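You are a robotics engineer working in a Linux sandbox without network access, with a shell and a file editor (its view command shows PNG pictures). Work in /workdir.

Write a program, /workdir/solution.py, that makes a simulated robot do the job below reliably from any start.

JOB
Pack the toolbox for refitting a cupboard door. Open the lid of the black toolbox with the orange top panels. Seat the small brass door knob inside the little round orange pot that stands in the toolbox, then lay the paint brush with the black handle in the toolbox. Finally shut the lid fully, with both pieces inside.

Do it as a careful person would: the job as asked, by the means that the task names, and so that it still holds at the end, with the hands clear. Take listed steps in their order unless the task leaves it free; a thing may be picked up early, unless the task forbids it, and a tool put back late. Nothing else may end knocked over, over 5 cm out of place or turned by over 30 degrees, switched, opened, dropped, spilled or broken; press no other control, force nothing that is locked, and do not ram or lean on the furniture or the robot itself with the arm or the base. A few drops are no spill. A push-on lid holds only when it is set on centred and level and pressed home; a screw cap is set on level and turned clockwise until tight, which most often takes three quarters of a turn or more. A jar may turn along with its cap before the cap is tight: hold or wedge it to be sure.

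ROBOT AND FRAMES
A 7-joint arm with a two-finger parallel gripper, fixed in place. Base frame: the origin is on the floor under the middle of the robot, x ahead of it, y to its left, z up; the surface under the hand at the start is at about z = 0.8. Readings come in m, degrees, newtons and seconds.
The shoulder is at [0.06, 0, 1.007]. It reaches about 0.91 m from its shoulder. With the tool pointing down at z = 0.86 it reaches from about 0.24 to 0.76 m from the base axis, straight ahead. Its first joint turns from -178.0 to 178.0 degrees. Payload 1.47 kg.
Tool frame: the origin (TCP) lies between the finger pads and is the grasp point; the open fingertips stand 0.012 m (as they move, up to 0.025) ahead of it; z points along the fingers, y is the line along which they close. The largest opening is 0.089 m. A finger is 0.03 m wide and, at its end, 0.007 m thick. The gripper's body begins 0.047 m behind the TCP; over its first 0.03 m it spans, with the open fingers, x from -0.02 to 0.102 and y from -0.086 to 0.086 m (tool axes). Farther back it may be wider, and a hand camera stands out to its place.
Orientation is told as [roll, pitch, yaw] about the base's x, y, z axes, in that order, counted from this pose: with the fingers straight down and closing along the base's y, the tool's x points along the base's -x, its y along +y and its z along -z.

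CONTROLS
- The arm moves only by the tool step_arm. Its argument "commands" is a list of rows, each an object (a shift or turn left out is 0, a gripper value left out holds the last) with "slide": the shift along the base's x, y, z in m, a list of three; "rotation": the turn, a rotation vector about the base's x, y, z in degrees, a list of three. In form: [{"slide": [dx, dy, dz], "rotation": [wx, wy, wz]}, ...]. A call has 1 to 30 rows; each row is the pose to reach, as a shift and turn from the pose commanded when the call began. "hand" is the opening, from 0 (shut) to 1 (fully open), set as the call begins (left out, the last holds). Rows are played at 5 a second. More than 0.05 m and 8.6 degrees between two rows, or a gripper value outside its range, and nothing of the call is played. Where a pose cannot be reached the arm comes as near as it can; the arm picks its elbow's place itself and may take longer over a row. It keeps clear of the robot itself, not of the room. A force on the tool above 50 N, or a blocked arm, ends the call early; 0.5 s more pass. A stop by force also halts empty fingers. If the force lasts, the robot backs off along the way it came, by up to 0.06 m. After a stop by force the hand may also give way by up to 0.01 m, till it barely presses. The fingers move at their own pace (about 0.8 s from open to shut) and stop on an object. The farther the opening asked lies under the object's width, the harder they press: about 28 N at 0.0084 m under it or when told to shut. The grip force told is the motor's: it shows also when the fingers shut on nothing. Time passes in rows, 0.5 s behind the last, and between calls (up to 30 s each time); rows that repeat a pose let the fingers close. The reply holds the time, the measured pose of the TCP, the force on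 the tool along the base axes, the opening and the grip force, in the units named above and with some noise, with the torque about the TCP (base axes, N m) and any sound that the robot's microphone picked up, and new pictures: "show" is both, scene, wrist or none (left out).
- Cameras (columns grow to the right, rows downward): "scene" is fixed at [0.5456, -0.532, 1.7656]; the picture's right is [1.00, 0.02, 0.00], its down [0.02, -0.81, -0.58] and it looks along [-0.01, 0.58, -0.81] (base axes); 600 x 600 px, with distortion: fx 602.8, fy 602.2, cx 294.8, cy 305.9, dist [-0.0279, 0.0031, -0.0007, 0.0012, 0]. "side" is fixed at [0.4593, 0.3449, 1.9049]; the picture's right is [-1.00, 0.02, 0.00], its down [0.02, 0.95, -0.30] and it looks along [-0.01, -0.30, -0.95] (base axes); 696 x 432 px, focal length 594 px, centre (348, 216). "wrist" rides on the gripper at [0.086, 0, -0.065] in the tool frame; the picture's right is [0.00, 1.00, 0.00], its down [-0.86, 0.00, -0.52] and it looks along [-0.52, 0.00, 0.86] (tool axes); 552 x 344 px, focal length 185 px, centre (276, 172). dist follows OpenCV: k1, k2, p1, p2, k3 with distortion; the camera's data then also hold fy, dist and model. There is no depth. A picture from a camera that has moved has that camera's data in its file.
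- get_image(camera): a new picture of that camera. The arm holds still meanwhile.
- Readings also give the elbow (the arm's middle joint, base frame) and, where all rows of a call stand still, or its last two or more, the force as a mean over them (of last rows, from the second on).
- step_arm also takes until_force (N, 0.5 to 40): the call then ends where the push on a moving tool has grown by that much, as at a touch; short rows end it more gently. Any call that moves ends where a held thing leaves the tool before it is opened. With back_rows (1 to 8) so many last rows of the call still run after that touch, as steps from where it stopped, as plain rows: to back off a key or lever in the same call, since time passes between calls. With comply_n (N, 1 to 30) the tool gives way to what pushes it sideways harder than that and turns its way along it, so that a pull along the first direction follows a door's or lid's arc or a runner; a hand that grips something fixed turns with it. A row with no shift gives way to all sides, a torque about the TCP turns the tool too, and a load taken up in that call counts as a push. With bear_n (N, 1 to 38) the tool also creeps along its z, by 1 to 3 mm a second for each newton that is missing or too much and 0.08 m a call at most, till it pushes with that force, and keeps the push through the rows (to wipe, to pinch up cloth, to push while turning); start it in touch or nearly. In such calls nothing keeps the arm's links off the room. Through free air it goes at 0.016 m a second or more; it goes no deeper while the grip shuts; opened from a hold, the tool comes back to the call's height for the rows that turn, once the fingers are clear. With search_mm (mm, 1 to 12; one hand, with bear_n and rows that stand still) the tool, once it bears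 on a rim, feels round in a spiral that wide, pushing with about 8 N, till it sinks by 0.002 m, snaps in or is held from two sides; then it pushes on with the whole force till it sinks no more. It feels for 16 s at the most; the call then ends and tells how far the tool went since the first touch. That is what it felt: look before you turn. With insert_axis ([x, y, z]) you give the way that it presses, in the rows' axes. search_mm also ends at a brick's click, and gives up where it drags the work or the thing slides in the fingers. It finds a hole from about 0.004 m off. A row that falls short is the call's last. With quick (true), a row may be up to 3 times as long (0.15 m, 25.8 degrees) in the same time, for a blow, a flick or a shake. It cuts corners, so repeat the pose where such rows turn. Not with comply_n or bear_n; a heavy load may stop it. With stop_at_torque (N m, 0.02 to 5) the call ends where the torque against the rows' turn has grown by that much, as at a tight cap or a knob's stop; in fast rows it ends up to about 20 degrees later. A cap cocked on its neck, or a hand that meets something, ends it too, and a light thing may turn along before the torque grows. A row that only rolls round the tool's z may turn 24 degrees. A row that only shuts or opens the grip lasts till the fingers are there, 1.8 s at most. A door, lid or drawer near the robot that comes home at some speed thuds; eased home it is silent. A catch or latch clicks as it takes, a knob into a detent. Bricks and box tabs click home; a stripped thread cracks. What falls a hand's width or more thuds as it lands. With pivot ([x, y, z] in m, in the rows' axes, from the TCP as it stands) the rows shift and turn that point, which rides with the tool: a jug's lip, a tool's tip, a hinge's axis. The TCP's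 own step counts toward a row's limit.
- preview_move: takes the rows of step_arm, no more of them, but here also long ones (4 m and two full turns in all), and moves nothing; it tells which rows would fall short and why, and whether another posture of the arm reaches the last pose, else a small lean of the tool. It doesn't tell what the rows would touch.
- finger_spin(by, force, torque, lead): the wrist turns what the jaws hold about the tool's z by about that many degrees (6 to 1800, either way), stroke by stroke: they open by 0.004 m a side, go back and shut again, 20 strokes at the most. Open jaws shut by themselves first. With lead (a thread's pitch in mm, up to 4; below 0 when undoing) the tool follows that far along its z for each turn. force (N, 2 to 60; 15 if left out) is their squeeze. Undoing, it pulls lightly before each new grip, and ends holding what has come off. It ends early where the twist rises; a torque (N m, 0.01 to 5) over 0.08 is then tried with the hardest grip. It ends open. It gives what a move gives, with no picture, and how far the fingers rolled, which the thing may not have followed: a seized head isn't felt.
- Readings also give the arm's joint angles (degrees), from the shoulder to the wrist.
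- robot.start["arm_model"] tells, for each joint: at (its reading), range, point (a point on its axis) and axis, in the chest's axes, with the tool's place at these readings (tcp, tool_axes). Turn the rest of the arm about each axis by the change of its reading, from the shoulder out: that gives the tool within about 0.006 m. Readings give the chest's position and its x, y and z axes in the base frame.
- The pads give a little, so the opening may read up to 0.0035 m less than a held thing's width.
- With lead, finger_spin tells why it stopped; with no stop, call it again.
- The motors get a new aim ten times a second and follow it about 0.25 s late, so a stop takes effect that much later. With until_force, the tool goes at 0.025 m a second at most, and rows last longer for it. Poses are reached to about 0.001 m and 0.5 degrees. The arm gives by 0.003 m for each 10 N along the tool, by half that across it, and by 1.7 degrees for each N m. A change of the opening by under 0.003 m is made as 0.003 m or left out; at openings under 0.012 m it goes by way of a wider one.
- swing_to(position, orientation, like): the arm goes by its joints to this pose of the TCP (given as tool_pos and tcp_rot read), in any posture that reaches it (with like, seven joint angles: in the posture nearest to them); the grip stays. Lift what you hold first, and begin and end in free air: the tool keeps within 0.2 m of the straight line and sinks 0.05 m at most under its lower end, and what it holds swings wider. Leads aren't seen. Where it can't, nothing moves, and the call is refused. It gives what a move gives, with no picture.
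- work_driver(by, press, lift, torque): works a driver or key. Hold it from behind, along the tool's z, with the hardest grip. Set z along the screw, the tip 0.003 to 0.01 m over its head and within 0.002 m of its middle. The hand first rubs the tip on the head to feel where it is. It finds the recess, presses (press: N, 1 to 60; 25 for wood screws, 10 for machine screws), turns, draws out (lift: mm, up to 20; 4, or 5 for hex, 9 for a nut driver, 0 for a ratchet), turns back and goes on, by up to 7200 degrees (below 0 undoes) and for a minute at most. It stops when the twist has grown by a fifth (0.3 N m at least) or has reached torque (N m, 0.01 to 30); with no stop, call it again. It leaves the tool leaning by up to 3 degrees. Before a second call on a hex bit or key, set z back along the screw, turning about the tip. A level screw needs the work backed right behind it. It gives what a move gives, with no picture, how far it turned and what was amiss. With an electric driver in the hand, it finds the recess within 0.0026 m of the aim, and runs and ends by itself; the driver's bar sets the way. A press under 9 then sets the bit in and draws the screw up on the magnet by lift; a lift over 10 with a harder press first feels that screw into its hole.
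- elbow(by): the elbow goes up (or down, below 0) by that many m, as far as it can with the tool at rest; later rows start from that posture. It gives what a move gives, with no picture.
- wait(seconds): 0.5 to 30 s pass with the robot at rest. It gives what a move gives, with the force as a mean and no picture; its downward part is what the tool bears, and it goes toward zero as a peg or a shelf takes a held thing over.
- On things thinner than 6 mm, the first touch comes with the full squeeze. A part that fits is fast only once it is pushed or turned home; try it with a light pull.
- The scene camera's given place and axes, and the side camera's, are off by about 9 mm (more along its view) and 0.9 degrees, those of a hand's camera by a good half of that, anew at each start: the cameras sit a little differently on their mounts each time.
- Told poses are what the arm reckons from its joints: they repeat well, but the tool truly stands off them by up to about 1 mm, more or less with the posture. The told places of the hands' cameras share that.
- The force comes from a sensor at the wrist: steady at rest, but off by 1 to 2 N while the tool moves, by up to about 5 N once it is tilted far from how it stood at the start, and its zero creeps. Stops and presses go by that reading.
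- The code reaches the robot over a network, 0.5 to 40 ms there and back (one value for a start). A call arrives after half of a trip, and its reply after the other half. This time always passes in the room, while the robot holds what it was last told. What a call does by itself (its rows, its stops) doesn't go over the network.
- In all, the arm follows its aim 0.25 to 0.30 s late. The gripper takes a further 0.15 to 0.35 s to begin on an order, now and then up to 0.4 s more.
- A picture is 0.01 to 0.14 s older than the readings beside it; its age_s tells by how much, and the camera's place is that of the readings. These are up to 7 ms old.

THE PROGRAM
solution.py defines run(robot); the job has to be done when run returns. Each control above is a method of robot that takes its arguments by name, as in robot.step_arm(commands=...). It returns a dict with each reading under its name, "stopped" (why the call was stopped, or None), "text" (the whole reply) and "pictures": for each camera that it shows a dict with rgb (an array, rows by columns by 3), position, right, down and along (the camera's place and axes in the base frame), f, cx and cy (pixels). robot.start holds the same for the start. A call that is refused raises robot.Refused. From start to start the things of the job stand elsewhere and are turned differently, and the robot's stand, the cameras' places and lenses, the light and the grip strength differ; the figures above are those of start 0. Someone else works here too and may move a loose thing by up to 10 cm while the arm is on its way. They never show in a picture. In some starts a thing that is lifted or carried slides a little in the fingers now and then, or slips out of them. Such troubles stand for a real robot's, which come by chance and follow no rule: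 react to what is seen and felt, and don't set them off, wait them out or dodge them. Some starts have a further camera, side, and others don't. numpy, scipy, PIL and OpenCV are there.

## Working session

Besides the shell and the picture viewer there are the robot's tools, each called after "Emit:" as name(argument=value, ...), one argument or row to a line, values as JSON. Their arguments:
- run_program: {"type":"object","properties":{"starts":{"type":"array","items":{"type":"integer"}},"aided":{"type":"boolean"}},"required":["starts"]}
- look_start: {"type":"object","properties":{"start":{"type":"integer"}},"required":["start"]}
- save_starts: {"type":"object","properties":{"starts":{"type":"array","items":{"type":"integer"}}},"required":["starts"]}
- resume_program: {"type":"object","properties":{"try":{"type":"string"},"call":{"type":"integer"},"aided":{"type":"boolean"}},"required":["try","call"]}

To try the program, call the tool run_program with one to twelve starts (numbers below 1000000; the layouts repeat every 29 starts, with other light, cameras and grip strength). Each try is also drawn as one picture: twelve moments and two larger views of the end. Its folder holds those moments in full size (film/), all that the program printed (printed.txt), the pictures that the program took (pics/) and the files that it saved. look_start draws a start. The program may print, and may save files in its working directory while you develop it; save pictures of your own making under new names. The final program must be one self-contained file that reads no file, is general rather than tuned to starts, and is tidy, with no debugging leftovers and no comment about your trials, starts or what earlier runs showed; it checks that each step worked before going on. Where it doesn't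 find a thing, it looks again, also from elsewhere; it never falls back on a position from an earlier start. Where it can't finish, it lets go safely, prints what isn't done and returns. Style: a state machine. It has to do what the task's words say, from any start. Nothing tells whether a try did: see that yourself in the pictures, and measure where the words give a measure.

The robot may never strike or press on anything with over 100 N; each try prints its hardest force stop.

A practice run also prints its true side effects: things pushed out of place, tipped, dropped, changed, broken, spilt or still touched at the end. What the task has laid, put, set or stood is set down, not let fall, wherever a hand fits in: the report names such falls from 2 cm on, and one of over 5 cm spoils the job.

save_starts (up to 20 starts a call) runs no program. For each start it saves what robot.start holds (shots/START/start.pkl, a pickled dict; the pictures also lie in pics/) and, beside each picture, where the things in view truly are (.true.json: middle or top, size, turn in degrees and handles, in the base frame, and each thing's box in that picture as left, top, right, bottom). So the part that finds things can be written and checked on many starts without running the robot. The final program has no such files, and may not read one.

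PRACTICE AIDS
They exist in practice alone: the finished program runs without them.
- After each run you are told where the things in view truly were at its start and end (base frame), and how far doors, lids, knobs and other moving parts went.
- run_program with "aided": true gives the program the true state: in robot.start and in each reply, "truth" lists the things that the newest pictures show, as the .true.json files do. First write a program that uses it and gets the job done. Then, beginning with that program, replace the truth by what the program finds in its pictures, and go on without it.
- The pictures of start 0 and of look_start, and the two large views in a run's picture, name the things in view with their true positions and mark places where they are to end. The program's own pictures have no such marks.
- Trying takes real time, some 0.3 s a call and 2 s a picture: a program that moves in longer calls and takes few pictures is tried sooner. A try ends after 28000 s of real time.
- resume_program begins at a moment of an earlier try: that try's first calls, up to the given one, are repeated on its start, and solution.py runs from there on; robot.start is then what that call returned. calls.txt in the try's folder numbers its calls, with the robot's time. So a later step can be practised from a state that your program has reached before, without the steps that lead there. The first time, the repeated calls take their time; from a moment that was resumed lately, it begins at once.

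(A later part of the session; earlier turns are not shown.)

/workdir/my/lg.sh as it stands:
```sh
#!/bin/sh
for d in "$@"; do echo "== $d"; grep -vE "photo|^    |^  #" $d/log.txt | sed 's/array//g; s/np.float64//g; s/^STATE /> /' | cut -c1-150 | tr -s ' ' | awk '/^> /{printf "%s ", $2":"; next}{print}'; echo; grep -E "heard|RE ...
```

Emit:
run_program(
  starts=[458,453,454,446,445,437,441,442,448,450,451,455],
  aided=true,
)

```text
start 458: the program ran to its end; ended at 559 s after 320 calls; force stops 0; side effects: pressed on main upstand with the arm or base; picture: runs/035_start458/film.png
truly, at the start (base frame, m): toolbox lid middle [0.45, 0.17, 0.935], turned to -0.0 degrees (shut 0.0, open 105.0); cupboard knob middle [0.84, -0.208, 0.817], turned 32.0 degrees; back box middle [0.535, 0.079, 0.828], turned -135.0 degrees; paint brush middle [0.795, 0.191, 0.808], turned 92.0 degrees; toolbox middle [0.45, 0.17, 0.857], turned -45.0 degrees
truly, at the end (base frame, m): toolbox lid middle [0.446, 0.172, 0.935], turned to -0.0 degrees (shut 0.0, open 105.0); cupboard knob middle [0.552, 0.088, 0.827], turned -105.0 degrees; back box middle [0.542, 0.088, 0.828], turned -130.0 degrees; paint brush middle [0.459, 0.224, 0.814], turned 132.0 degrees; toolbox middle [0.446, 0.172, 0.857], turned -41.0 degrees; ultrasonic bath start button middle [0.48, -0.163, 0.881], slid to -0.0 (shut 0.0, open 0.004)
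truly, parts that move: toolbox lid turns from 0 (shut) to 105 (open) degrees: -0 at the start, -0 to 105 on the way, -0 at the end; ultrasonic bath start button slides from 0 (shut) to 4 (open) mm: -0 at the start, -0 to -0 on the way, -0 at the end; fuse tester switch turns from 0 (shut) to 56 (open) degrees: -0 at the start, -0 to -0 on the way, -0 at the end; hot air station switch turns from 0 (shut) to 56 (open) degrees: -0 at the start, -0 to -0 on the way, -0 at the end; hot air station heat dial turns from 0 (shut) to 180 (open) degrees: 0 at the start, 0 to 0 on the way, 0 at the end
fetch: the fingers did not get hold of the knob
fetch: the knob slipped out of the fingers
HOOK outside
fetch: the knob slipped out of the fingers
park: the arm was stopped on its way: stopped in row 6: the arm was blocked (forearm on something outside); the commanded pose is now the measured one
inspect: the arm was stopped on its way: the arm was blocked (forearm on something outside); the commanded pose is now the measured one
The toolbox is packed and shut.
1067 s real, 559 sim

start 453: the program ran to its end; ended at 401 s after 210 calls; force stops 0; side effects: none; picture: runs/035_start453/film.png
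truly, at the start (base frame, m): toolbox lid middle [0.438, 0.185, 0.935], turned to -0.0 degrees (shut 0.0, open 105.0); cupboard knob middle [0.815, -0.212, 0.817], turned -126.0 degrees; paint brush middle [0.795, 0.191, 0.808], turned 92.0 degrees; toolbox middle [0.438, 0.185, 0.857], turned 126.0 degrees; ultrasonic bath start button middle [0.48, -0.163, 0.881], slid to -0.0 (shut 0.0, open 0.004)
truly, at the end (base frame, m): toolbox lid middle [0.438, 0.185, 0.935], turned to -0.0 degrees (shut 0.0, open 105.0); cupboard knob middle [0.363, 0.291, 0.827], turned 27.0 degrees; paint brush middle [0.489, 0.196, 0.814], turned -47.0 degrees; toolbox middle [0.438, 0.184, 0.857], turned 126.0 degrees
truly, parts that move: toolbox lid turns from 0 (shut) to 105 (open) degrees: -0 at the start, -0 to 105 on the way, -0 at the end; ultrasonic bath start button slides from 0 (shut) to 4 (open) mm: -0 at the start, -0 to -0 on the way, -0 at the end; fuse tester switch turns from 0 (shut) to 56 (open) degrees: -0 at the start, -0 to -0 on the way, -0 at the end; hot air station switch turns from 0 (shut) to 56 (open) degrees: -0 at the start, -0 to -0 on the way, -0 at the end; hot air station heat dial turns from 0 (shut) to 180 (open) degrees: 0 at the start, 0 to 0 on the way, 0 at the end
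HOOK outside
fetch: the knob slipped out of the fingers
The toolbox is packed and shut.
799 s real, 401 sim

start 454: the program ran to its end; ended at 491 s after 280 calls; force stops 0; side effects: done tray was pushed out of place; picture: runs/035_start454/film.png
truly, at the start (base frame, m): toolbox lid middle [0.513, 0.119, 0.935], turned to -0.0 degrees (shut 0.0, open 105.0); cupboard knob middle [0.819, -0.157, 0.817], turned -163.0 degrees; paint brush middle [0.799, 0.287, 0.808], turned -85.0 degrees; toolbox middle [0.513, 0.119, 0.857], turned 84.0 degrees; ultrasonic bath plug middle [0.292, -0.32, 0.93], turned 90.0 degrees; ultrasonic bath start button middle [0.48, -0.163, 0.881], slid to -0.0 (shut 0.0, open 0.004); ultrasonic bath middle [0.47, -0.245, 0.855], turned 90.0 degrees; ultrasonic bath cord middle [0.343, -0.308, 0.827]; fuse tester switch middle [0.518, -0.435, 0.855], turned to -0.0 degrees (shut 0.0, open 56.0)
truly, at the end (base frame, m): toolbox lid middle [0.513, 0.119, 0.935], turned to -0.0 degrees (shut 0.0, open 105.0); cupboard knob middle [0.724, -0.067, 0.82], turned -55.0 degrees; paint brush middle [0.459, 0.101, 0.814], turned 83.0 degrees; toolbox middle [0.513, 0.119, 0.857], turned 84.0 degrees; ultrasonic bath start button middle [0.48, -0.163, 0.881], slid to -0.0 (shut 0.0, open 0.004); ultrasonic bath middle [0.47, -0.245, 0.855], turned 90.0 degrees; finished tray middle [0.745, -0.019, 0.82], turned 35.0 degrees
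truly, parts that move: toolbox lid turns from 0 (shut) to 105 (open) degrees: -0 at the start, -0 to 105 on the way, -0 at the end; ultrasonic bath start button slides from 0 (shut) to 4 (open) mm: -0 at the start, -0 to -0 on the way, -0 at the end; fuse tester switch turns from 0 (shut) to 56 (open) degrees: -0 at the start, -0 to -0 on the way, -0 at the end; hot air station switch turns from 0 (shut) to 56 (open) degrees: -0 at the start, -0 to -0 on the way, -0 at the end; hot air station heat dial turns from 0 (shut) to 180 (open) degrees: 0 at the start, 0 to 0 on the way, 0 at the end
HOOK inside
fetch: the knob slipped out of the fingers
fetch: the fingers did not get hold of the knob
fetch: the knob is not where it was
fetch: the fingers did not get hold of the knob
fetch: the fingers did not get hold of the knob
park: the knob did not come down where it should
fetch: the knob is not where it was
fetch: the fingers did not get hold of the knob
Not done: the knob is not packed.
975 s real, 491 sim

start 446: the program ran to its end; ended at 365 s after 197 calls; force stops 0; side effects: none; picture: runs/035_start446/film.png
truly, at the start (base frame, m): toolbox lid middle [0.455, 0.173, 0.935], turned to -0.0 degrees (shut 0.0, open 105.0); cupboard knob middle [0.914, -0.182, 0.817], turned -31.0 degrees; paint brush middle [0.804, 0.306, 0.808], turned -89.0 degrees; toolbox middle [0.455, 0.173, 0.857], turned 111.0 degrees
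truly, at the end (base frame, m): toolbox lid middle [0.455, 0.173, 0.935], turned to -0.0 degrees (shut 0.0, open 105.0); cupboard knob middle [0.411, 0.295, 0.827], turned 5.0 degrees; paint brush middle [0.512, 0.167, 0.814], turned -62.0 degrees; toolbox middle [0.455, 0.173, 0.857], turned 111.0 degrees
truly, parts that move: toolbox lid turns from 0 (shut) to 105 (open) degrees: -0 at the start, -0 to 105 on the way, -0 at the end; ultrasonic bath start button slides from 0 (shut) to 4 (open) mm: -0 at the start, -0 to -0 on the way, -0 at the end; hot air station switch turns from 0 (shut) to 56 (open) degrees: -0 at the start, -0 to -0 on the way, -0 at the end; hot air station heat dial turns from 0 (shut) to 180 (open) degrees: 0 at the start, 0 to 0 on the way, 0 at the end; fuse tester switch turns from 0 (shut) to 56 (open) degrees: -0 at the start, -0 to -0 on the way, -0 at the end
fetch: the fingers did not get hold of the knob
HOOK outside
fetch: the knob slipped out of the fingers
The toolbox is packed and shut.
674 s real, 365 sim

start 445: the program ran to its end; ended at 366 s after 212 calls; force stops 0; side effects: none; picture: runs/035_start445/film.png
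truly, at the start (base frame, m): toolbox lid middle [0.43, 0.33, 0.935], turned to -0.0 degrees (shut 0.0, open 105.0); cupboard knob middle [0.863, -0.028, 0.817], turned -139.0 degrees; paint brush middle [0.805, 0.308, 0.808], turned 94.0 degrees; toolbox middle [0.43, 0.33, 0.857], turned 78.0 degrees; ultrasonic bath plug middle [0.292, -0.12, 0.93], turned 90.0 degrees; ultrasonic bath start button middle [0.48, 0.037, 0.881], slid to -0.0 (shut 0.0, open 0.004); ultrasonic bath middle [0.47, -0.045, 0.855], turned 90.0 degrees; ultrasonic bath cord middle [0.343, -0.108, 0.827]
truly, at the end (base frame, m): toolbox lid middle [0.431, 0.33, 0.935], turned to -0.0 degrees (shut 0.0, open 105.0); cupboard knob middle [0.46, 0.449, 0.827], turned 149.0 degrees; paint brush middle [0.471, 0.298, 0.814], turned -95.0 degrees; toolbox middle [0.43, 0.33, 0.857], turned 78.0 degrees; ultrasonic bath start button middle [0.48, 0.037, 0.881], slid to -0.0 (shut 0.0, open 0.004); ultrasonic bath middle [0.47, -0.045, 0.855], turned 90.0 degrees
truly, parts that move: toolbox lid turns from 0 (shut) to 105 (open) degrees: -0 at the start, -0 to 105 on the way, -0 at the end; ultrasonic bath start button slides from 0 (shut) to 4 (open) mm: -0 at the start, -0 to -0 on the way, -0 at the end; fuse tester switch turns from 0 (shut) to 56 (open) degrees: -0 at the start, -0 to -0 on the way, -0 at the end; hot air station switch turns from 0 (shut) to 56 (open) degrees: -0 at the start, -0 to -0 on the way, -0 at the end; hot air station heat dial turns from 0 (shut) to 180 (open) degrees: 0 at the start, 0 to 0 on the way, 0 at the end; tag printer lid turns from 0 (shut) to 100 (open) degrees: -0 at the start, -0 to -0 on the way, -0 at the end; tag printer print button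 slides from 0 (shut) to 4 (open) mm: -0 at the start, -0 to -0 on the way, -0 at the end
fetch: the fingers did not get hold of the knob
HOOK outside
fetch: the arm was stopped on its way: the held thing left the tool; the commanded pose is now the measured one
fetch: the brush slipped out of the fingers
The toolbox is packed and shut.
678 s real, 366 sim

start 437: the program ran to its end; ended at 514 s after 285 calls; force stops 0; side effects: none; picture: runs/035_start437/film.png
truly, at the start (base frame, m): toolbox lid middle [0.543, -0.102, 0.935], turned to -0.0 degrees (shut 0.0, open 105.0); cupboard knob middle [0.741, 0.47, 0.817], turned -3.0 degrees; back box middle [0.664, -0.075, 0.836], turned -23.0 degrees; paint brush middle [0.459, 0.345, 0.808], turned -178.0 degrees; toolbox middle [0.543, -0.102, 0.857], turned -5.0 degrees; paint brush middle [0.449, 0.28, 0.808], turned 177.0 degrees; paper strip middle [0.47, 0.307, 0.8], its own corners [[0.64, 0.239, 0.8], [0.64, 0.374, 0.8], [0.3, 0.375, 0.8], [0.3, 0.24, 0.8]], 100% lying open; paint kettle middle [0.38, 0.483, 0.843], turned 90.0 degrees
truly, at the end (base frame, m): toolbox lid middle [0.549, -0.11, 0.935], turned to -0.0 degrees (shut 0.0, open 105.0); cupboard knob middle [0.902, 0.397, 0.815], turned -118.0 degrees; back box middle [0.666, -0.08, 0.828], turned 91.0 degrees; paint brush middle [0.5, -0.095, 0.814], turned 149.0 degrees; toolbox middle [0.549, -0.109, 0.857], turned -6.0 degrees
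truly, parts that move: toolbox lid turns from 0 (shut) to 105 (open) degrees: -0 at the start, -0 to 105 on the way, -0 at the end; ultrasonic bath start button slides from 0 (shut) to 4 (open) mm: -0 at the start, -0 to -0 on the way, -0 at the end; fourth black table door turns from 0 (shut) to 110 (open) degrees: 0 at the start, 0 to 0 on the way, 0 at the end; fuse tester switch turns from 0 (shut) to 56 (open) degrees: -0 at the start, -0 to -0 on the way, -0 at the end
stow: the arm was stopped on its way: the held thing left the tool; the commanded pose is now the measured one
inspect: the arm was stopped on its way: the held thing left the tool; the commanded pose is now the measured one
shut_lid: the arm was stopped on its way: the arm was blocked (forearm on something outside); the commanded pose is now the measured one
shut_lid: the arm was stopped on its way: the arm was blocked (forearm on something outside); the commanded pose is now the measured one
fetch: the fingers did not get hold of the knob
fetch: the fingers did not get hold of the knob
fetch: the fingers did not get hold of the knob
the knob is out of reach
Not done: the knob is not packed.
910 s real, 514 sim

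start 441: the program ran to its end; ended at 216 s after 132 calls; force stops 0; side effects: none; picture: runs/035_start441/film.png
truly, at the start (base frame, m): toolbox lid middle [0.357, -0.359, 0.935], turned to -0.0 degrees (shut 0.0, open 105.0); cupboard knob middle [0.799, -0.218, 0.817], turned -53.0 degrees; paint brush middle [0.649, -0.085, 0.808], turned -49.0 degrees; toolbox middle [0.357, -0.359, 0.857], turned -64.0 degrees
truly, at the end (base frame, m): toolbox lid middle [0.356, -0.358, 0.935], turned to -0.0 degrees (shut 0.0, open 105.0); cupboard knob middle [0.411, -0.463, 0.827], turned -105.0 degrees; paint brush middle [0.307, -0.357, 0.814], turned -64.0 degrees; toolbox middle [0.356, -0.358, 0.857], turned -64.0 degrees; ultrasonic bath start button middle [0.631, -0.518, 0.881], slid to -0.0 (shut 0.0, open 0.004); paint brush middle [0.55, -0.085, 0.808], turned 132.0 degrees
truly, parts that move: toolbox lid turns from 0 (shut) to 105 (open) degrees: -0 at the start, -0 to 105 on the way, -0 at the end; ultrasonic bath start button slides from 0 (shut) to 4 (open) mm: -0 at the start, -0 to -0 on the way, -0 at the end
The toolbox is packed and shut.
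376 s real, 216 sim

start 442: the program ran to its end; ended at 243 s after 152 calls; force stops 0; side effects: none; picture: runs/035_start442/film.png
truly, at the start (base frame, m): toolbox lid middle [0.376, -0.323, 0.935], turned to -0.0 degrees (shut 0.0, open 105.0); cupboard knob middle [0.814, -0.298, 0.817], turned 127.0 degrees; paint brush middle [0.604, -0.045, 0.808], turned 137.0 degrees; toolbox middle [0.377, -0.323, 0.857], turned -98.0 degrees; paint brush middle [0.55, -0.085, 0.808], turned 132.0 degrees
truly, at the end (base frame, m): toolbox lid middle [0.377, -0.323, 0.935], turned to -0.0 degrees (shut 0.0, open 105.0); cupboard knob middle [0.351, -0.433, 0.827], turned 132.0 degrees; paint brush middle [0.433, -0.317, 0.814], turned -98.0 degrees; toolbox middle [0.377, -0.323, 0.857], turned -98.0 degrees; paint brush middle [0.551, -0.085, 0.808], turned 132.0 degrees; paper strip middle [0.585, -0.08, 0.8], its own corners [[0.657, -0.248, 0.8], [0.752, -0.153, 0.8], [0.512, 0.088, 0.8], [0.417, -0.007, 0.8]], 100% lying open; ultrasonic bath start button middle [0.631, -0.518, 0.881], slid to -0.0 (shut 0.0, open 0.004)
truly, parts that move: toolbox lid turns from 0 (shut) to 105 (open) degrees: -0 at the start, -0 to 105 on the way, -0 at the end; ultrasonic bath start button slides from 0 (shut) to 4 (open) mm: -0 at the start, -0 to -0 on the way, -0 at the end; fuse tester switch turns from 0 (shut) to 56 (open) degrees: -0 at the start, -0 to -0 on the way, -0 at the end
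The toolbox is packed and shut.
444 s real, 243 sim

start 448: the program ran to its end; ended at 253 s after 148 calls; force stops 0; side effects: none; picture: runs/035_start448/film.png
truly, at the start (base frame, m): toolbox lid middle [0.456, -0.256, 0.935], turned to -0.0 degrees (shut 0.0, open 105.0); cupboard knob middle [0.838, -0.188, 0.817], turned 172.0 degrees; paint brush middle [0.687, 0.033, 0.808], turned -41.0 degrees; toolbox middle [0.456, -0.255, 0.857], turned -68.0 degrees
truly, at the end (base frame, m): toolbox lid middle [0.456, -0.255, 0.935], turned to -0.0 degrees (shut 0.0, open 105.0); cupboard knob middle [0.498, -0.373, 0.827], turned -116.0 degrees; paint brush middle [0.491, -0.214, 0.814], turned 106.0 degrees; toolbox middle [0.456, -0.255, 0.857], turned -68.0 degrees; paint brush middle [0.657, -0.049, 0.808], turned 132.0 degrees
truly, parts that move: toolbox lid turns from 0 (shut) to 105 (open) degrees: -0 at the start, -0 to 105 on the way, -0 at the end; ultrasonic bath start button slides from 0 (shut) to 4 (open) mm: -0 at the start, -0 to -0 on the way, -0 at the end
The toolbox is packed and shut.
449 s real, 253 sim

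start 450: the program ran to its end; ended at 351 s after 188 calls; force stops 0; side effects: none; picture: runs/035_start450/film.png
truly, at the start (base frame, m): toolbox lid middle [0.364, -0.314, 0.935], turned to -0.0 degrees (shut 0.0, open 105.0); cupboard knob middle [0.787, -0.238, 0.817], turned -3.0 degrees; paint brush middle [0.569, -0.08, 0.808], turned 137.0 degrees; toolbox middle [0.364, -0.315, 0.857], turned 162.0 degrees
truly, at the end (base frame, m): toolbox lid middle [0.364, -0.314, 0.935], turned to -0.0 degrees (shut 0.0, open 105.0); cupboard knob middle [0.25, -0.268, 0.827], turned -94.0 degrees; paint brush middle [0.374, -0.366, 0.814], turned -25.0 degrees; toolbox middle [0.364, -0.315, 0.857], turned 162.0 degrees
truly, parts that move: toolbox lid turns from 0 (shut) to 105 (open) degrees: -0 at the start, -0 to 105 on the way, -0 at the end; ultrasonic bath start button slides from 0 (shut) to 4 (open) mm: -0 at the start, -0 to -0 on the way, -0 at the end; fuse tester switch turns from 0 (shut) to 56 (open) degrees: -0 at the start, -0 to -0 on the way, -0 at the end
HOOK outside
fetch: the knob slipped out of the fingers
The toolbox is packed and shut.
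679 s real, 351 sim

start 451: the program ran to its end; ended at 263 s after 157 calls; force stops 0; side effects: none; picture: runs/035_start451/film.png
truly, at the start (base frame, m): toolbox lid middle [0.323, -0.391, 0.935], turned to -0.0 degrees (shut 0.0, open 105.0); cupboard knob middle [0.887, -0.214, 0.817], turned -165.0 degrees; paint brush middle [0.569, -0.08, 0.808], turned 137.0 degrees; toolbox middle [0.323, -0.391, 0.857], turned -85.0 degrees
truly, at the end (base frame, m): toolbox lid middle [0.322, -0.391, 0.935], turned to -0.0 degrees (shut 0.0, open 105.0); cupboard knob middle [0.325, -0.508, 0.827], turned 84.0 degrees; paint brush middle [0.375, -0.364, 0.814], turned -85.0 degrees; toolbox middle [0.323, -0.391, 0.857], turned -86.0 degrees
truly, parts that move: toolbox lid turns from 0 (shut) to 105 (open) degrees: -0 at the start, -0 to 105 on the way, -0 at the end; ultrasonic bath start button slides from 0 (shut) to 4 (open) mm: -0 at the start, -0 to -0 on the way, -0 at the end
fetch: the brush slipped out of the fingers
The toolbox is packed and shut.
462 s real, 263 sim

start 455: the program ran to its end; ended at 346 s after 198 calls; force stops 0; side effects: none; picture: runs/035_start455/film.png
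truly, at the start (base frame, m): toolbox lid middle [0.321, -0.356, 0.935], turned to -0.0 degrees (shut 0.0, open 105.0); cupboard knob middle [0.894, -0.178, 0.817], turned -130.0 degrees; paint brush middle [0.569, -0.08, 0.808], turned 137.0 degrees; toolbox middle [0.32, -0.356, 0.857], turned 119.0 degrees; paint brush middle [0.515, -0.12, 0.808], turned 132.0 degrees; paper strip middle [0.549, -0.115, 0.8], its own corners [[0.622, -0.283, 0.8], [0.717, -0.188, 0.8], [0.477, 0.053, 0.8], [0.381, -0.043, 0.8]], 100% lying open
truly, at the end (base frame, m): toolbox lid middle [0.321, -0.356, 0.935], turned to -0.0 degrees (shut 0.0, open 105.0); cupboard knob middle [0.267, -0.243, 0.827], turned 72.0 degrees; paint brush middle [0.255, -0.334, 0.814], turned 126.0 degrees; toolbox middle [0.32, -0.356, 0.857], turned 119.0 degrees; paint brush middle [0.515, -0.12, 0.808], turned 132.0 degrees; paper strip middle [0.549, -0.115, 0.8], its own corners [[0.622, -0.283, 0.8], [0.717, -0.188, 0.8], [0.477, 0.053, 0.8], [0.381, -0.043, 0.8]], 100% lying open
truly, parts that move: toolbox lid turns from 0 (shut) to 105 (open) degrees: -0 at the start, -0 to 105 on the way, -0 at the end; ultrasonic bath start button slides from 0 (shut) to 4 (open) mm: -0 at the start, -0 to -0 on the way, -0 at the end; fuse tester switch turns from 0 (shut) to 56 (open) degrees: -0 at the start, -0 to -0 on the way, -0 at the end
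HOOK outside
fetch: the knob slipped out of the fingers
fetch: the knob slipped out of the fingers
The toolbox is packed and shut.
670 s real, 346 sim
```

```bash
cd /workdir/my; ./lg.sh /workdir/runs/035_start458 /workdir/runs/035_start437 /workdir/runs/035_start454
```

```text
== /workdir/runs/035_start458
survey: BIN ((0.715999960899353, -0.25199997425079346), (0.11199997365474701, 0.14399996399879456), 0.0)
prepare: slide_box: grip [0. 0. 0. 0. 0.] off 1.0
drag 11 [0.45 0.17 5.505] [0.386 0.186 4.633]
locate_box: located (([-0. , -0.002, -0.013]), (-0.03258673128930903))
prepare: direct the knob 0.38077177473338564
direct the brush None
fetch: search the brush [0.795 0.192 0.8 ] (([0.795, 0.191, 0.8 ]), None)
pick the brush [0.793 0.147 0.832] pitch/roll [20. 8.] cost 0.5 0 [0. 0. 0.]
park: park the brush [ 0.626 -0.256 0.833] 1.3327456178583859
short of place [ 0. -0. 0.001]
prepare: direct the knob 0.38077177473338564
direct the brush 0.1955643835030669
open_lid: grip [ 25. 180. 64. 0. 0.] off 2.0
inspect: pot [ 0.127 -0.004 0.806] True share 5.1399214e-19 brush False
fetch: search the knob [ 0.84 -0.207 0.8 ] (([ 0.84 , -0.206, 0.8 ]), None)
pick the knob [ 0.832 -0.206 0.844] pitch/roll [30. 0.] cost 0.4 [-0.001 -0. 0. ]
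SETBACK fetch the fingers did not get hold of the knob
recover: inspect: pot [ 0.127 -0.005 0.806] True share 3.834414e-19 brush False
fetch: search the knob [ 0.84 -0.206 0.8 ] (([ 0.821, -0.273, 0.8 ]), None)
search the knob [ 0.821 -0.273 0.8 ] (([ 0.823, -0.273, 0.8 ]), None)
pick the knob [ 0.815 -0.273 0.839] pitch/roll [30. 0.] cost 0.5 [-0.002 -0.001 0. ]
SETBACK fetch the knob slipped out of the fingers
recover: inspect: pot [ 0.127 -0.005 0.806] True share 1.8413932e-19 brush False
fetch: search the knob [ 0.796 -0.273 0.8 ] (([ 0.809, -0.235, 0.8 ]), (1.7802358370342162))
search the knob [ 0.809 -0.235 0.8 ] (([ 0.808, -0.235, 0.8 ]), (1.8325957145940461))
pick the knob [ 0.809 -0.231 0.832] pitch/roll [20. 0.] cost 6.8 [0.001 0. 0. ]
HOOK drop outside [ 0.666 -0.157 0.8 ]
SETBACK fetch the knob slipped out of the fingers
recover: inspect: pot [ 0.125 -0.003 0.806] True share 3.854941e-19 brush False
fetch: search the knob [ 0.66 -0.152 0.8 ] (([ 0.716, -0.127, 0.8 ]), (0.418879020478639))
search the knob [ 0.716 -0.127 0.8 ] (([ 0.716, -0.128, 0.8 ]), (0.4712388980384689))
pick the knob [ 0.719 -0.126 0.834] pitch/roll [0. 0.] cost 3.2 [-0.001 -0.001 0. ]
stow: park: park the knob [ 0.72 -0.094 0.835] 1.399012937922286
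short of place [ 0.001 0. -0.001]
fetch: search the knob [ 0.724 -0.092 0.8 ] (([ 0.72 , -0.093, 0.8 ]), (3.6651914291880923))
pick the knob [ 0.709 -0.099 0.831] pitch/roll [-30. 0.] cost 0.7 [0.005 0.002 0. ]
stow: park: park the knob [ 0.783 -0.076 0.832] 1.8245791793360047
SETBACK park the arm was stopped on its way: stopped in row 6: the arm was blocked (forearm on something outside); the commanded pose is now the measu
recover: inspect: SETBACK inspect the arm was stopped on its way: the arm was blocked (forearm on something outside); the commanded pose is now the measured one
recover: inspect: pot [ 0.127 -0.005 0.806] True share 9.029913e-21 brush False
stow: park: park the knob [ 0.738 -0.098 0.835] 1.765028421461045
short of place [ 0. -0.001 0.007]
fetch: search the knob [ 0.748 -0.092 0.8 ] (([ 0.741, -0.094, 0.8 ]), None)
pick the knob [ 0.735 -0.1 0.839] pitch/roll [30. 0.] cost 0.4 [ 0.002 -0.001 0. ]
stow: stow [-0.004 -0.001 0. ] the knob [20. 0.] cost 0.4
short of place [ 0.001 0. -0.003]
inspect: pot [ 0.129 -0.002 0.806] True share 1.0 brush False
fetch: search the brush [ 0.628 -0.212 0.8 ] (([ 0.628, -0.212, 0.8 ]), None)
pick the brush [ 0.627 -0.247 0.829] pitch/roll [0. 8.] cost 0.9 0 [0. 0. 0.]
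stow: stow None the brush [ 0. 14.] cost 0.6
short of place [ 0.001 -0. 0.001]
inspect: pot [ 0.127 -0.003 0.806] True share 1.0 brush True
shut_lid: grip [-25. 180. 64. -25. 20.] off 0.0
locate_box: located (([-0., -0., 0.]), (0.023638453740633097))
return_box: grip [ 0. 180. 0. 0. 0.] off 1.0
drag 11 [0.385 0.184 4.576] [0.45 0.17 5.505]
locate_box: located (([-0.004, 0.002, 0.026]), (0.037388117166794826))
return_box: 
  #143 t242 step_arm 6 {} [ 0.799 -0.273  0.91 ] w0.0000 F [ 0.4  0.  -0.6] stopped in row 5: the held thing left the tool; the commanded pose is now the measur
  #207 swing_to REFUSED it found no way there; nothing moved
  #209 swing_to REFUSED it found no way there; nothing moved
  #210 t367 step_arm 11 {} [ 0.845 -0.156  1.184] w0.0320 F [-5.4 -8.7 25.3] stopped in row 6: the arm was blocked (forearm on something outside); the commanded
SETBACK park the arm was stopped on its way: stopped in row 6: the arm was blocked (forearm on something outside); the commanded pose is now the measured one
  #211 t368 wait 0 {'seconds': 0.8} [ 0.848 -0.138  1.149] w0.0320 F [-1.3  2.5 -0.7] the arm was blocked (forearm on something outside); the commanded pose is 
  #212 t372 swing_to 0 {} [ 0.841 -0.103  1.17 ] w0.0320 F [-1.   0.1  5.4] the arm was blocked (forearm on something outside); the commanded pose is now the me
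SETBACK inspect the arm was stopped on its way: the arm was blocked (forearm on something outside); the commanded pose is now the measured one
  #213 t373 wait 0 {'seconds': 0.8} [ 0.842 -0.101  1.167] w0.0320 F [ 0.2 -0.2  5.8] the arm was blocked (forearm on something outside); the commanded pose is 
== /workdir/runs/035_start437
survey: BIN ((0.8920000195503235, 0.2719999849796295), (0.10399998724460602, 0.1599999964237213), 90.0)
prepare: direct the knob 0.8510324335970959
direct the brush 0.0
open_lid: grip [ 0. 0. 15. 0. 0.] off 2.0
inspect: pot [0.116 0.039 0.806] False share 0.0 brush False
fetch_pot: hollow [[(0.14231024513465163), (0.0), (0.224940347841909), (-0.0)], [(0.0), (0.0), (0.0), (0.0)]] -108.66684743978053
stow: stow None the pot [-14.243 -44. ] cost 1.6
short of place [ 0.001 -0. 0. ]
inspect: pot [0.113 0.04 0.806] True share 2.7473873e-20 brush False
fetch: search the knob [0.741 0.474 0.8 ] (([0.745, 0.471, 0.8 ]), None)
pick the knob [0.736 0.462 0.842] pitch/roll [42. 0.] cost 0.9 [-0.002 0. 0. ]
HOOK none
stow: SETBACK stow the arm was stopped on its way: the held thing left the tool; the commanded pose is now the measured one
recover: inspect: SETBACK inspect the arm was stopped on its way: the held thing left the tool; the commanded pose is now the measured one
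recover: inspect: pot [0.115 0.039 0.806] True share 0.0 brush False
fetch: search the knob [0.783 0.263 0.8 ] None
search the knob [0.844 0.244 0.8 ] (([0.894, 0.396, 0.8 ]), (0.05235987755982989))
search the knob [0.894 0.396 0.8 ] (([0.893, 0.396, 0.8 ]), (0.05235987755982989))
shut_lid: locate_box: located (([ 0.001, -0.001, -0.008]), (105.71093275303602))
fetch: search the knob [0.893 0.396 0.8 ] (([0.893, 0.396, 0.8 ]), (0.05235987755982989))
shut_lid: locate_box: located (([ 0.005, -0.004, -0.006]), (105.56923228376809))
fetch: search the knob [0.893 0.396 0.8 ] (([0.893, 0.395, 0.8 ]), (0.10471975511965978))
shut_lid: grip [ 0. 0. 0. 25. 20.] off 1.0
locate_box: located (([ 0. , -0.002, 0.008]), (0.09440469680453954))
prepare: direct the knob None
fetch: search the knob [0.893 0.395 0.8 ] (([0.893, 0.396, 0.8 ]), (0.0))
pick the knob [0.848 0.391 0.834] pitch/roll [64. 24.] cost 8.9 [-0.001 -0.001 0. ]
SETBACK fetch the fingers did not get hold of the knob
recover: locate_box: located (([-0., 0., -0.]), (0.06649782694635885))
prepare: direct the knob None
fetch: search the knob [0.893 0.396 0.8 ] (([0.893, 0.395, 0.8 ]), (0.05235987755982989))
pick the knob [0.849 0.388 0.834] pitch/roll [64. 24.] cost 8.8 [ 0. -0.001 0. ]
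SETBACK fetch the fingers did not get hold of the knob
recover: locate_box: located (([ 0., 0., -0.]), (0.08478358915632822))
prepare: direct the knob None
fetch: search the knob [0.893 0.395 0.8 ] (([0.892, 0.395, 0.8 ]), (0.05235987755982989))
pick the knob [0.856 0.39 0.834] pitch/roll [64. 24.] cost 8.7 [0.002 0. 0. ]
SETBACK fetch the fingers did not get hold of the knob
recover: locate_box: located (([ 0., -0., 0.]), (0.07901348057087518))
prepare: direct the knob None
fetch: search the knob [0.892 0.395 0.8 ] (([0.902, 0.398, 0.8 ]), (5.811946409141117))
prepare: rake: prepare: rake: prepare: rake: prepare: rake: prepare: direct the brush 0.039600264572272115
open_lid: grip [ 0. 0. 0. 25. 20.] off 3.0
inspect: pot [0.112 0.041 0.806] True share 1.8413932e-19 brush False
fetch: search the brush [0.459 0.345 0.8 ] (([0.459, 0.347, 0.8 ]), None)
pick the brush [0.498 0.348 0.828] pitch/roll [-10. 0.] cost 0.1 1 [0. 0. 0.]
stow: stow None the brush [-10. 0.] cost 0.1
short of place [ 0. -0. 0.002]
inspect: pot [0.115 0.04 0.806] True share 1.4843043e-19 brush True
shut_lid: grip [ 0. 0. 0. 25. 20.] off 0.0
locate_box: located (([-0., 0., 0.]), (0.173147058375325))

  #78 swing_to REFUSED it found no way there; nothing moved
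  #103 t167 swing_to 0 {} [0.783 0.263 1.13 ] w0.0000 F [-0.4 -0.1 -0.5] the held thing left the tool; the commanded pose is now the measured one heard: thud
SETBACK stow the arm was stopped on its way: the held thing left the tool; the commanded pose is now the measured one
  #105 t169 swing_to 0 {} [0.783 0.263 1.13 ] w0.0000 F [-0.5 -0.1 -0.5] the held thing left the tool; the commanded pose is now the measured one
SETBACK inspect the arm was stopped on its way: the held thing left the tool; the commanded pose is now the measured one
  #123 t194 swing_to 0 {} [0.609 0.202 0.992] w0.0263 F [-0.2 -0.8 -0.7] the arm was blocked (forearm on something outside); the commanded pose is now the measu
  #135 t209 swing_to 0 {} [0.596 0.168 0.976] w0.0263 F [-0.1 -1.2  0.1] the arm was blocked (forearm on something outside); the commanded pose is now the measu
== /workdir/runs/035_start454
survey: BIN ((0.7199999094009399, -0.25599998235702515), (0.1040000170469284, 0.13599997758865356), 0.0)
prepare: direct the knob 0.6819146381091078
direct the brush None
fetch: search the brush [0.8 0.285 0.8 ] (([0.8 , 0.285, 0.8 ]), None)
pick the brush [0.79 0.31 0.834] pitch/roll [20. 16.] cost 0.9 1 [0. 0. 0.]
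park: park the brush [ 0.614 -0.356 0.835] 1.761844913923305
short of place [ 0. -0. 0.004]
prepare: direct the knob 0.6819146381091078
direct the brush 0.15643488387483617
open_lid: grip [ 0. 0. -30. 0. -20.] off 4.0
inspect: pot [ 0.124 -0.007 0.806] True share 1.3260368e-18 brush False
fetch: search the knob [ 0.822 -0.159 0.8 ] (([ 0.819, -0.158, 0.8 ]), None)
pick the knob [ 0.81 -0.158 0.844] pitch/roll [30. 0.] cost 0.8 [-0.001 0. 0. ]
HOOK drop inside [ 0.711 -0.271 0.8 ]
SETBACK fetch the knob slipped out of the fingers
recover: inspect: pot [ 0.123 -0.007 0.806] True share 5.1399212e-18 brush False
fetch: search the knob [ 0.701 -0.254 0.8 ] (([ 0.745, -0.298, 0.8 ]), (5.131268000863329))
search the knob [ 0.745 -0.298 0.8 ] (([ 0.744, -0.296, 0.8 ]), (5.131268000863329))
pick the knob [ 0.728 -0.282 0.838] pitch/roll [30. 24.] cost 17.1 [-0.001 -0.003 0. ]
SETBACK fetch the fingers did not get hold of the knob
recover: inspect: pot [ 0.123 -0.005 0.806] True share 2.7329665e-19 brush False
fetch: search the knob [ 0.744 -0.296 0.8 ] (([ 0.758, -0.317, 0.8 ]), (4.817108735504349))
pick the knob [ 0.743 -0.313 0.838] pitch/roll [30. 24.] cost 16.5 [ 0. -0.002 0. ]
stow: park: park the knob [ 0.736 -0.083 0.839] 2.3510166339068483
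short of place [0.002 0. 0.009]
fetch: search the knob [ 0.748 -0.092 0.8 ] (([ 0.748, -0.091, 0.8 ]), (4.4505895925855405))
pick the knob [ 0.741 -0.101 0.834] pitch/roll [-20. -12.] cost 1.2 None
SETBACK fetch the knob is not where it was
recover: inspect: pot [ 0.124 -0.007 0.806] True share 1.2849803e-18 brush False
fetch: search the knob [ 0.748 -0.091 0.8 ] (([ 0.748, -0.091, 0.8 ]), (4.4505895925855405))
pick the knob [ 0.742 -0.101 0.834] pitch/roll [-20. -12.] cost 1.2 None
SETBACK fetch the fingers did not get hold of the knob
recover: inspect: pot [ 0.126 -0.008 0.806] True share 5.671725e-20 brush False
fetch: search the knob [ 0.748 -0.091 0.8 ] (([ 0.753, -0.09 , 0.8 ]), (4.4505895925855405))
pick the knob [ 0.746 -0.1 0.834] pitch/roll [-20. -12.] cost 1.2 None
SETBACK fetch the fingers did not get hold of the knob
recover: inspect: pot [ 0.124 -0.007 0.806] True share 5.4912056e-05 brush False
fetch: search the knob [ 0.753 -0.09 0.8 ] (([ 0.756, -0.091, 0.8 ]), (4.4505895925855405))
pick the knob [ 0.747 -0.093 0.831] pitch/roll [30. 0.] cost 3.2 [-0. 0.001 0. ]
stow: park: park the knob [ 0.716 -0.087 0.832] 1.1096897074420138
short of place [ 0.001 -0. 0.012]
SETBACK park the knob did not come down where it should
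recover: inspect: pot [ 0.124 -0.005 0.806] True share 4.2046095e-20 brush False
stow: park: park the knob [ 0.716 -0.063 0.832] 1.1558878603993459
short of place [ 0.001 -0. 0.012]
fetch: search the knob [ 0.724 -0.068 0.8 ] (([ 0.723, -0.07 , 0.8 ]), (3.769911184307752))
pick the knob [ 0.715 -0.075 0.832] pitch/roll [-20. 0.] cost 0.2 None
SETBACK fetch the knob is not where it was
recover: inspect: pot [ 0.123 -0.007 0.806] True share 3.0839529e-18 brush False
fetch: search the knob [ 0.723 -0.07 0.8 ] (([ 0.723, -0.069, 0.8 ]), (3.769911184307752))
pick the knob [ 0.715 -0.075 0.832] pitch/roll [-20. 0.] cost 0.2 None
SETBACK fetch the fingers did not get hold of the knob
recover: inspect: pot [ 0.123 -0.007 0.806] True share 4.6259294e-18 brush False
fetch: fetch: search the brush [ 0.604 -0.332 0.8 ] (([ 0.605, -0.334, 0.8 ]), None)
pick the brush [ 0.61 -0.369 0.826] pitch/roll [0. 0.] cost 0.5 1 [0. 0. 0.]
stow: stow None the brush [ 0. 21.] cost 0.7
short of place [-0. -0. 0.001]
inspect: pot [ 0.124 -0.007 0.806] True share 1.9737133e-18 brush True
shut_lid: grip [ 0. 0. -30. 0. -20.] off 5.0
locate_box: located (([0., 0., 0.]), (-0.15762654251576877))

  #265 swing_to REFUSED it found no way there; nothing moved
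```

View /workdir/runs/035_start458/film.png

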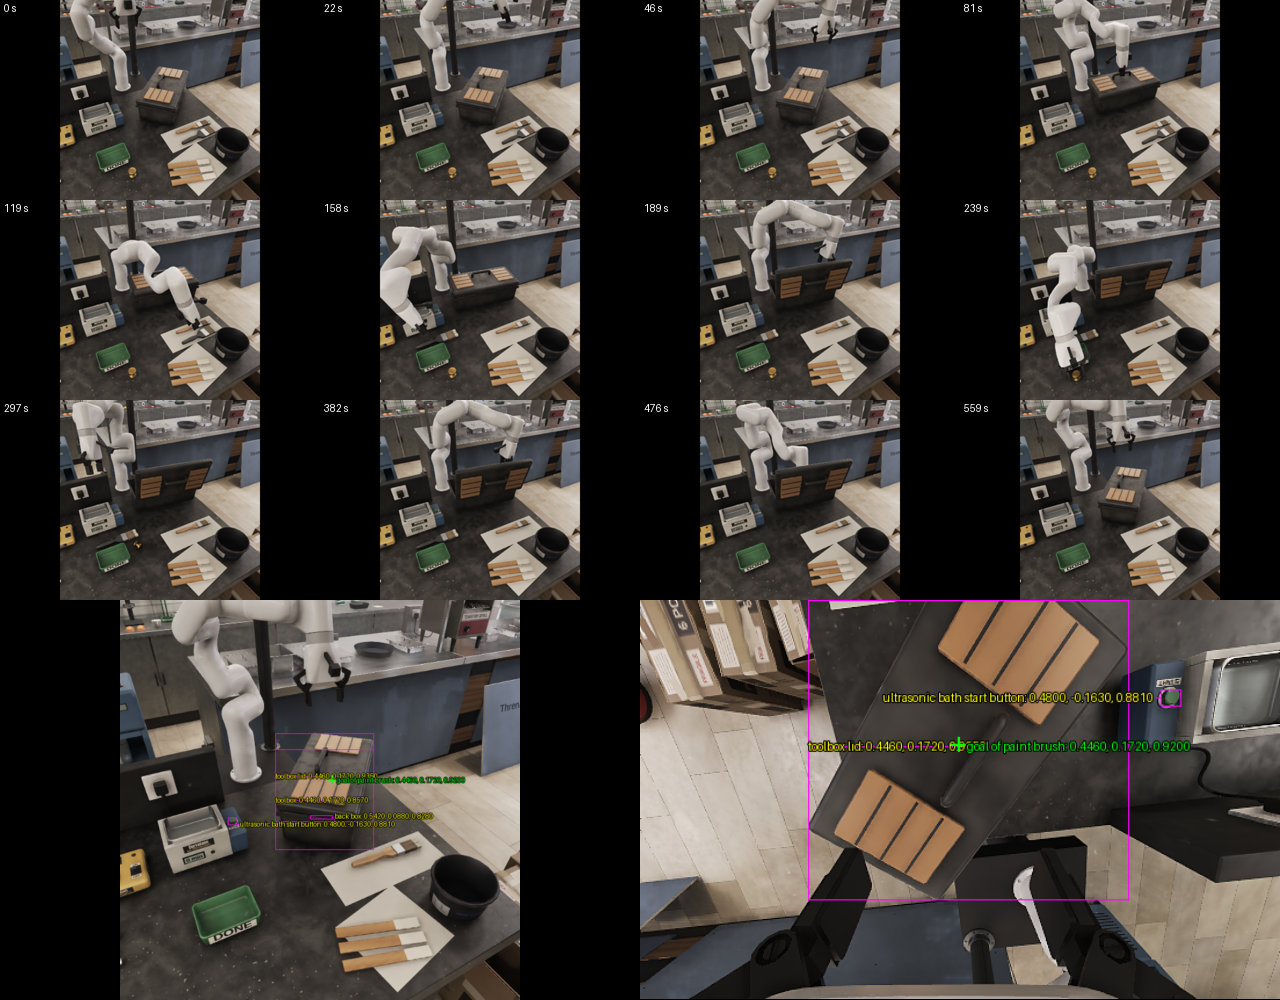

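```bash
cd /workdir/my; ls; wc -l src/*; cat mk.sh mkfinal.sh; ls /workdir/runs | tail -15
```

```text
__pycache__
armov.py
bad_loop.txt
bench.pkl
build.sh
c60.pkl
cal.pkl
cs.py
dat.py
dry.py
e1.py
e2.py
e3.py
e4.py
e5.py
e6.py
e7.py
e70.py
e71.py
e72.py
e73.py
e8.py
e9.py
ed.py
exp1.py
final.py
final_v6.py
fit0.py
hook.py
hook2.py
hook3.py
inside.txt
kin.py
kin0.py
lay.py
lg.sh
lib.py
lint.py
m0.png
m1.png
m1.py
m2.png
mk.sh
mkfinal.sh
mkset.py
ph.sh
rp.py
sh.py
sheet.py
sol.py
sol_v2.py
src
src_v1
src_v2
src_v3
src_v4
src_v5
src_v6
st.pkl
st.py
stub.py
stub0.py
sw.pkl
sw.py
t1.py
t10.py
t11.py
t12.py
t13.py
t14.py
t15.py
t16.py
t17.py
t18.py
t19.py
t2.py
t20.py
t21.py
t22.py
t23.py
t24.py
t25.py
t26.py
t27.py
t28.py
t3.py
t30.py
t31.py
t32.py
t33.py
t34.py
t35.py
t36.py
t37.py
t38.py
t39.py
t4.py
t40.py
t41.py
t42.py
t43.py
t44.py
t45.py
t46.py
t47.py
t48.py
t49.py
t5.py
t50.py
t51.py
t52.py
t53.py
t54.py
t55.py
t56.py
t57.py
t58.py
t59.py
t6.py
t60.py
t61.py
t62.py
t63.py
t64.py
t7.py
t70.py
t71.py
t72.py
t73.py
t74.py
t8.py
t9.py
tab.pkl
truth.py
v.png
v1.png
v2.png
x17.pkl
   227 src/a_head.py
   276 src/b_world.py
   198 src/c_arm.py
   146 src/d_box.py
   143 src/e_room.py
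   312 src/f_things.py
   396 src/h_plan.py
   495 src/j_job.py
    42 src/x_dev.py
  2235 total
#!/bin/sh
cd /workdir/my; cat src/[a-w]_*.py > sol.py; cat sol.py src/x_dev.py > /workdir/solution.py; python -m py_compile /workdir/solution.py
#!/bin/sh
cd /workdir/my; cat src/[a-w]_*.py | grep -vE '^\s*log\(' > final.py; python -m py_compile final.py && cp final.py /workdir/solution.py
034_start427
034_start428
034_start429
035_start437
035_start441
035_start442
035_start445
035_start446
035_start448
035_start450
035_start451
035_start453
035_start454
035_start455
035_start458
```

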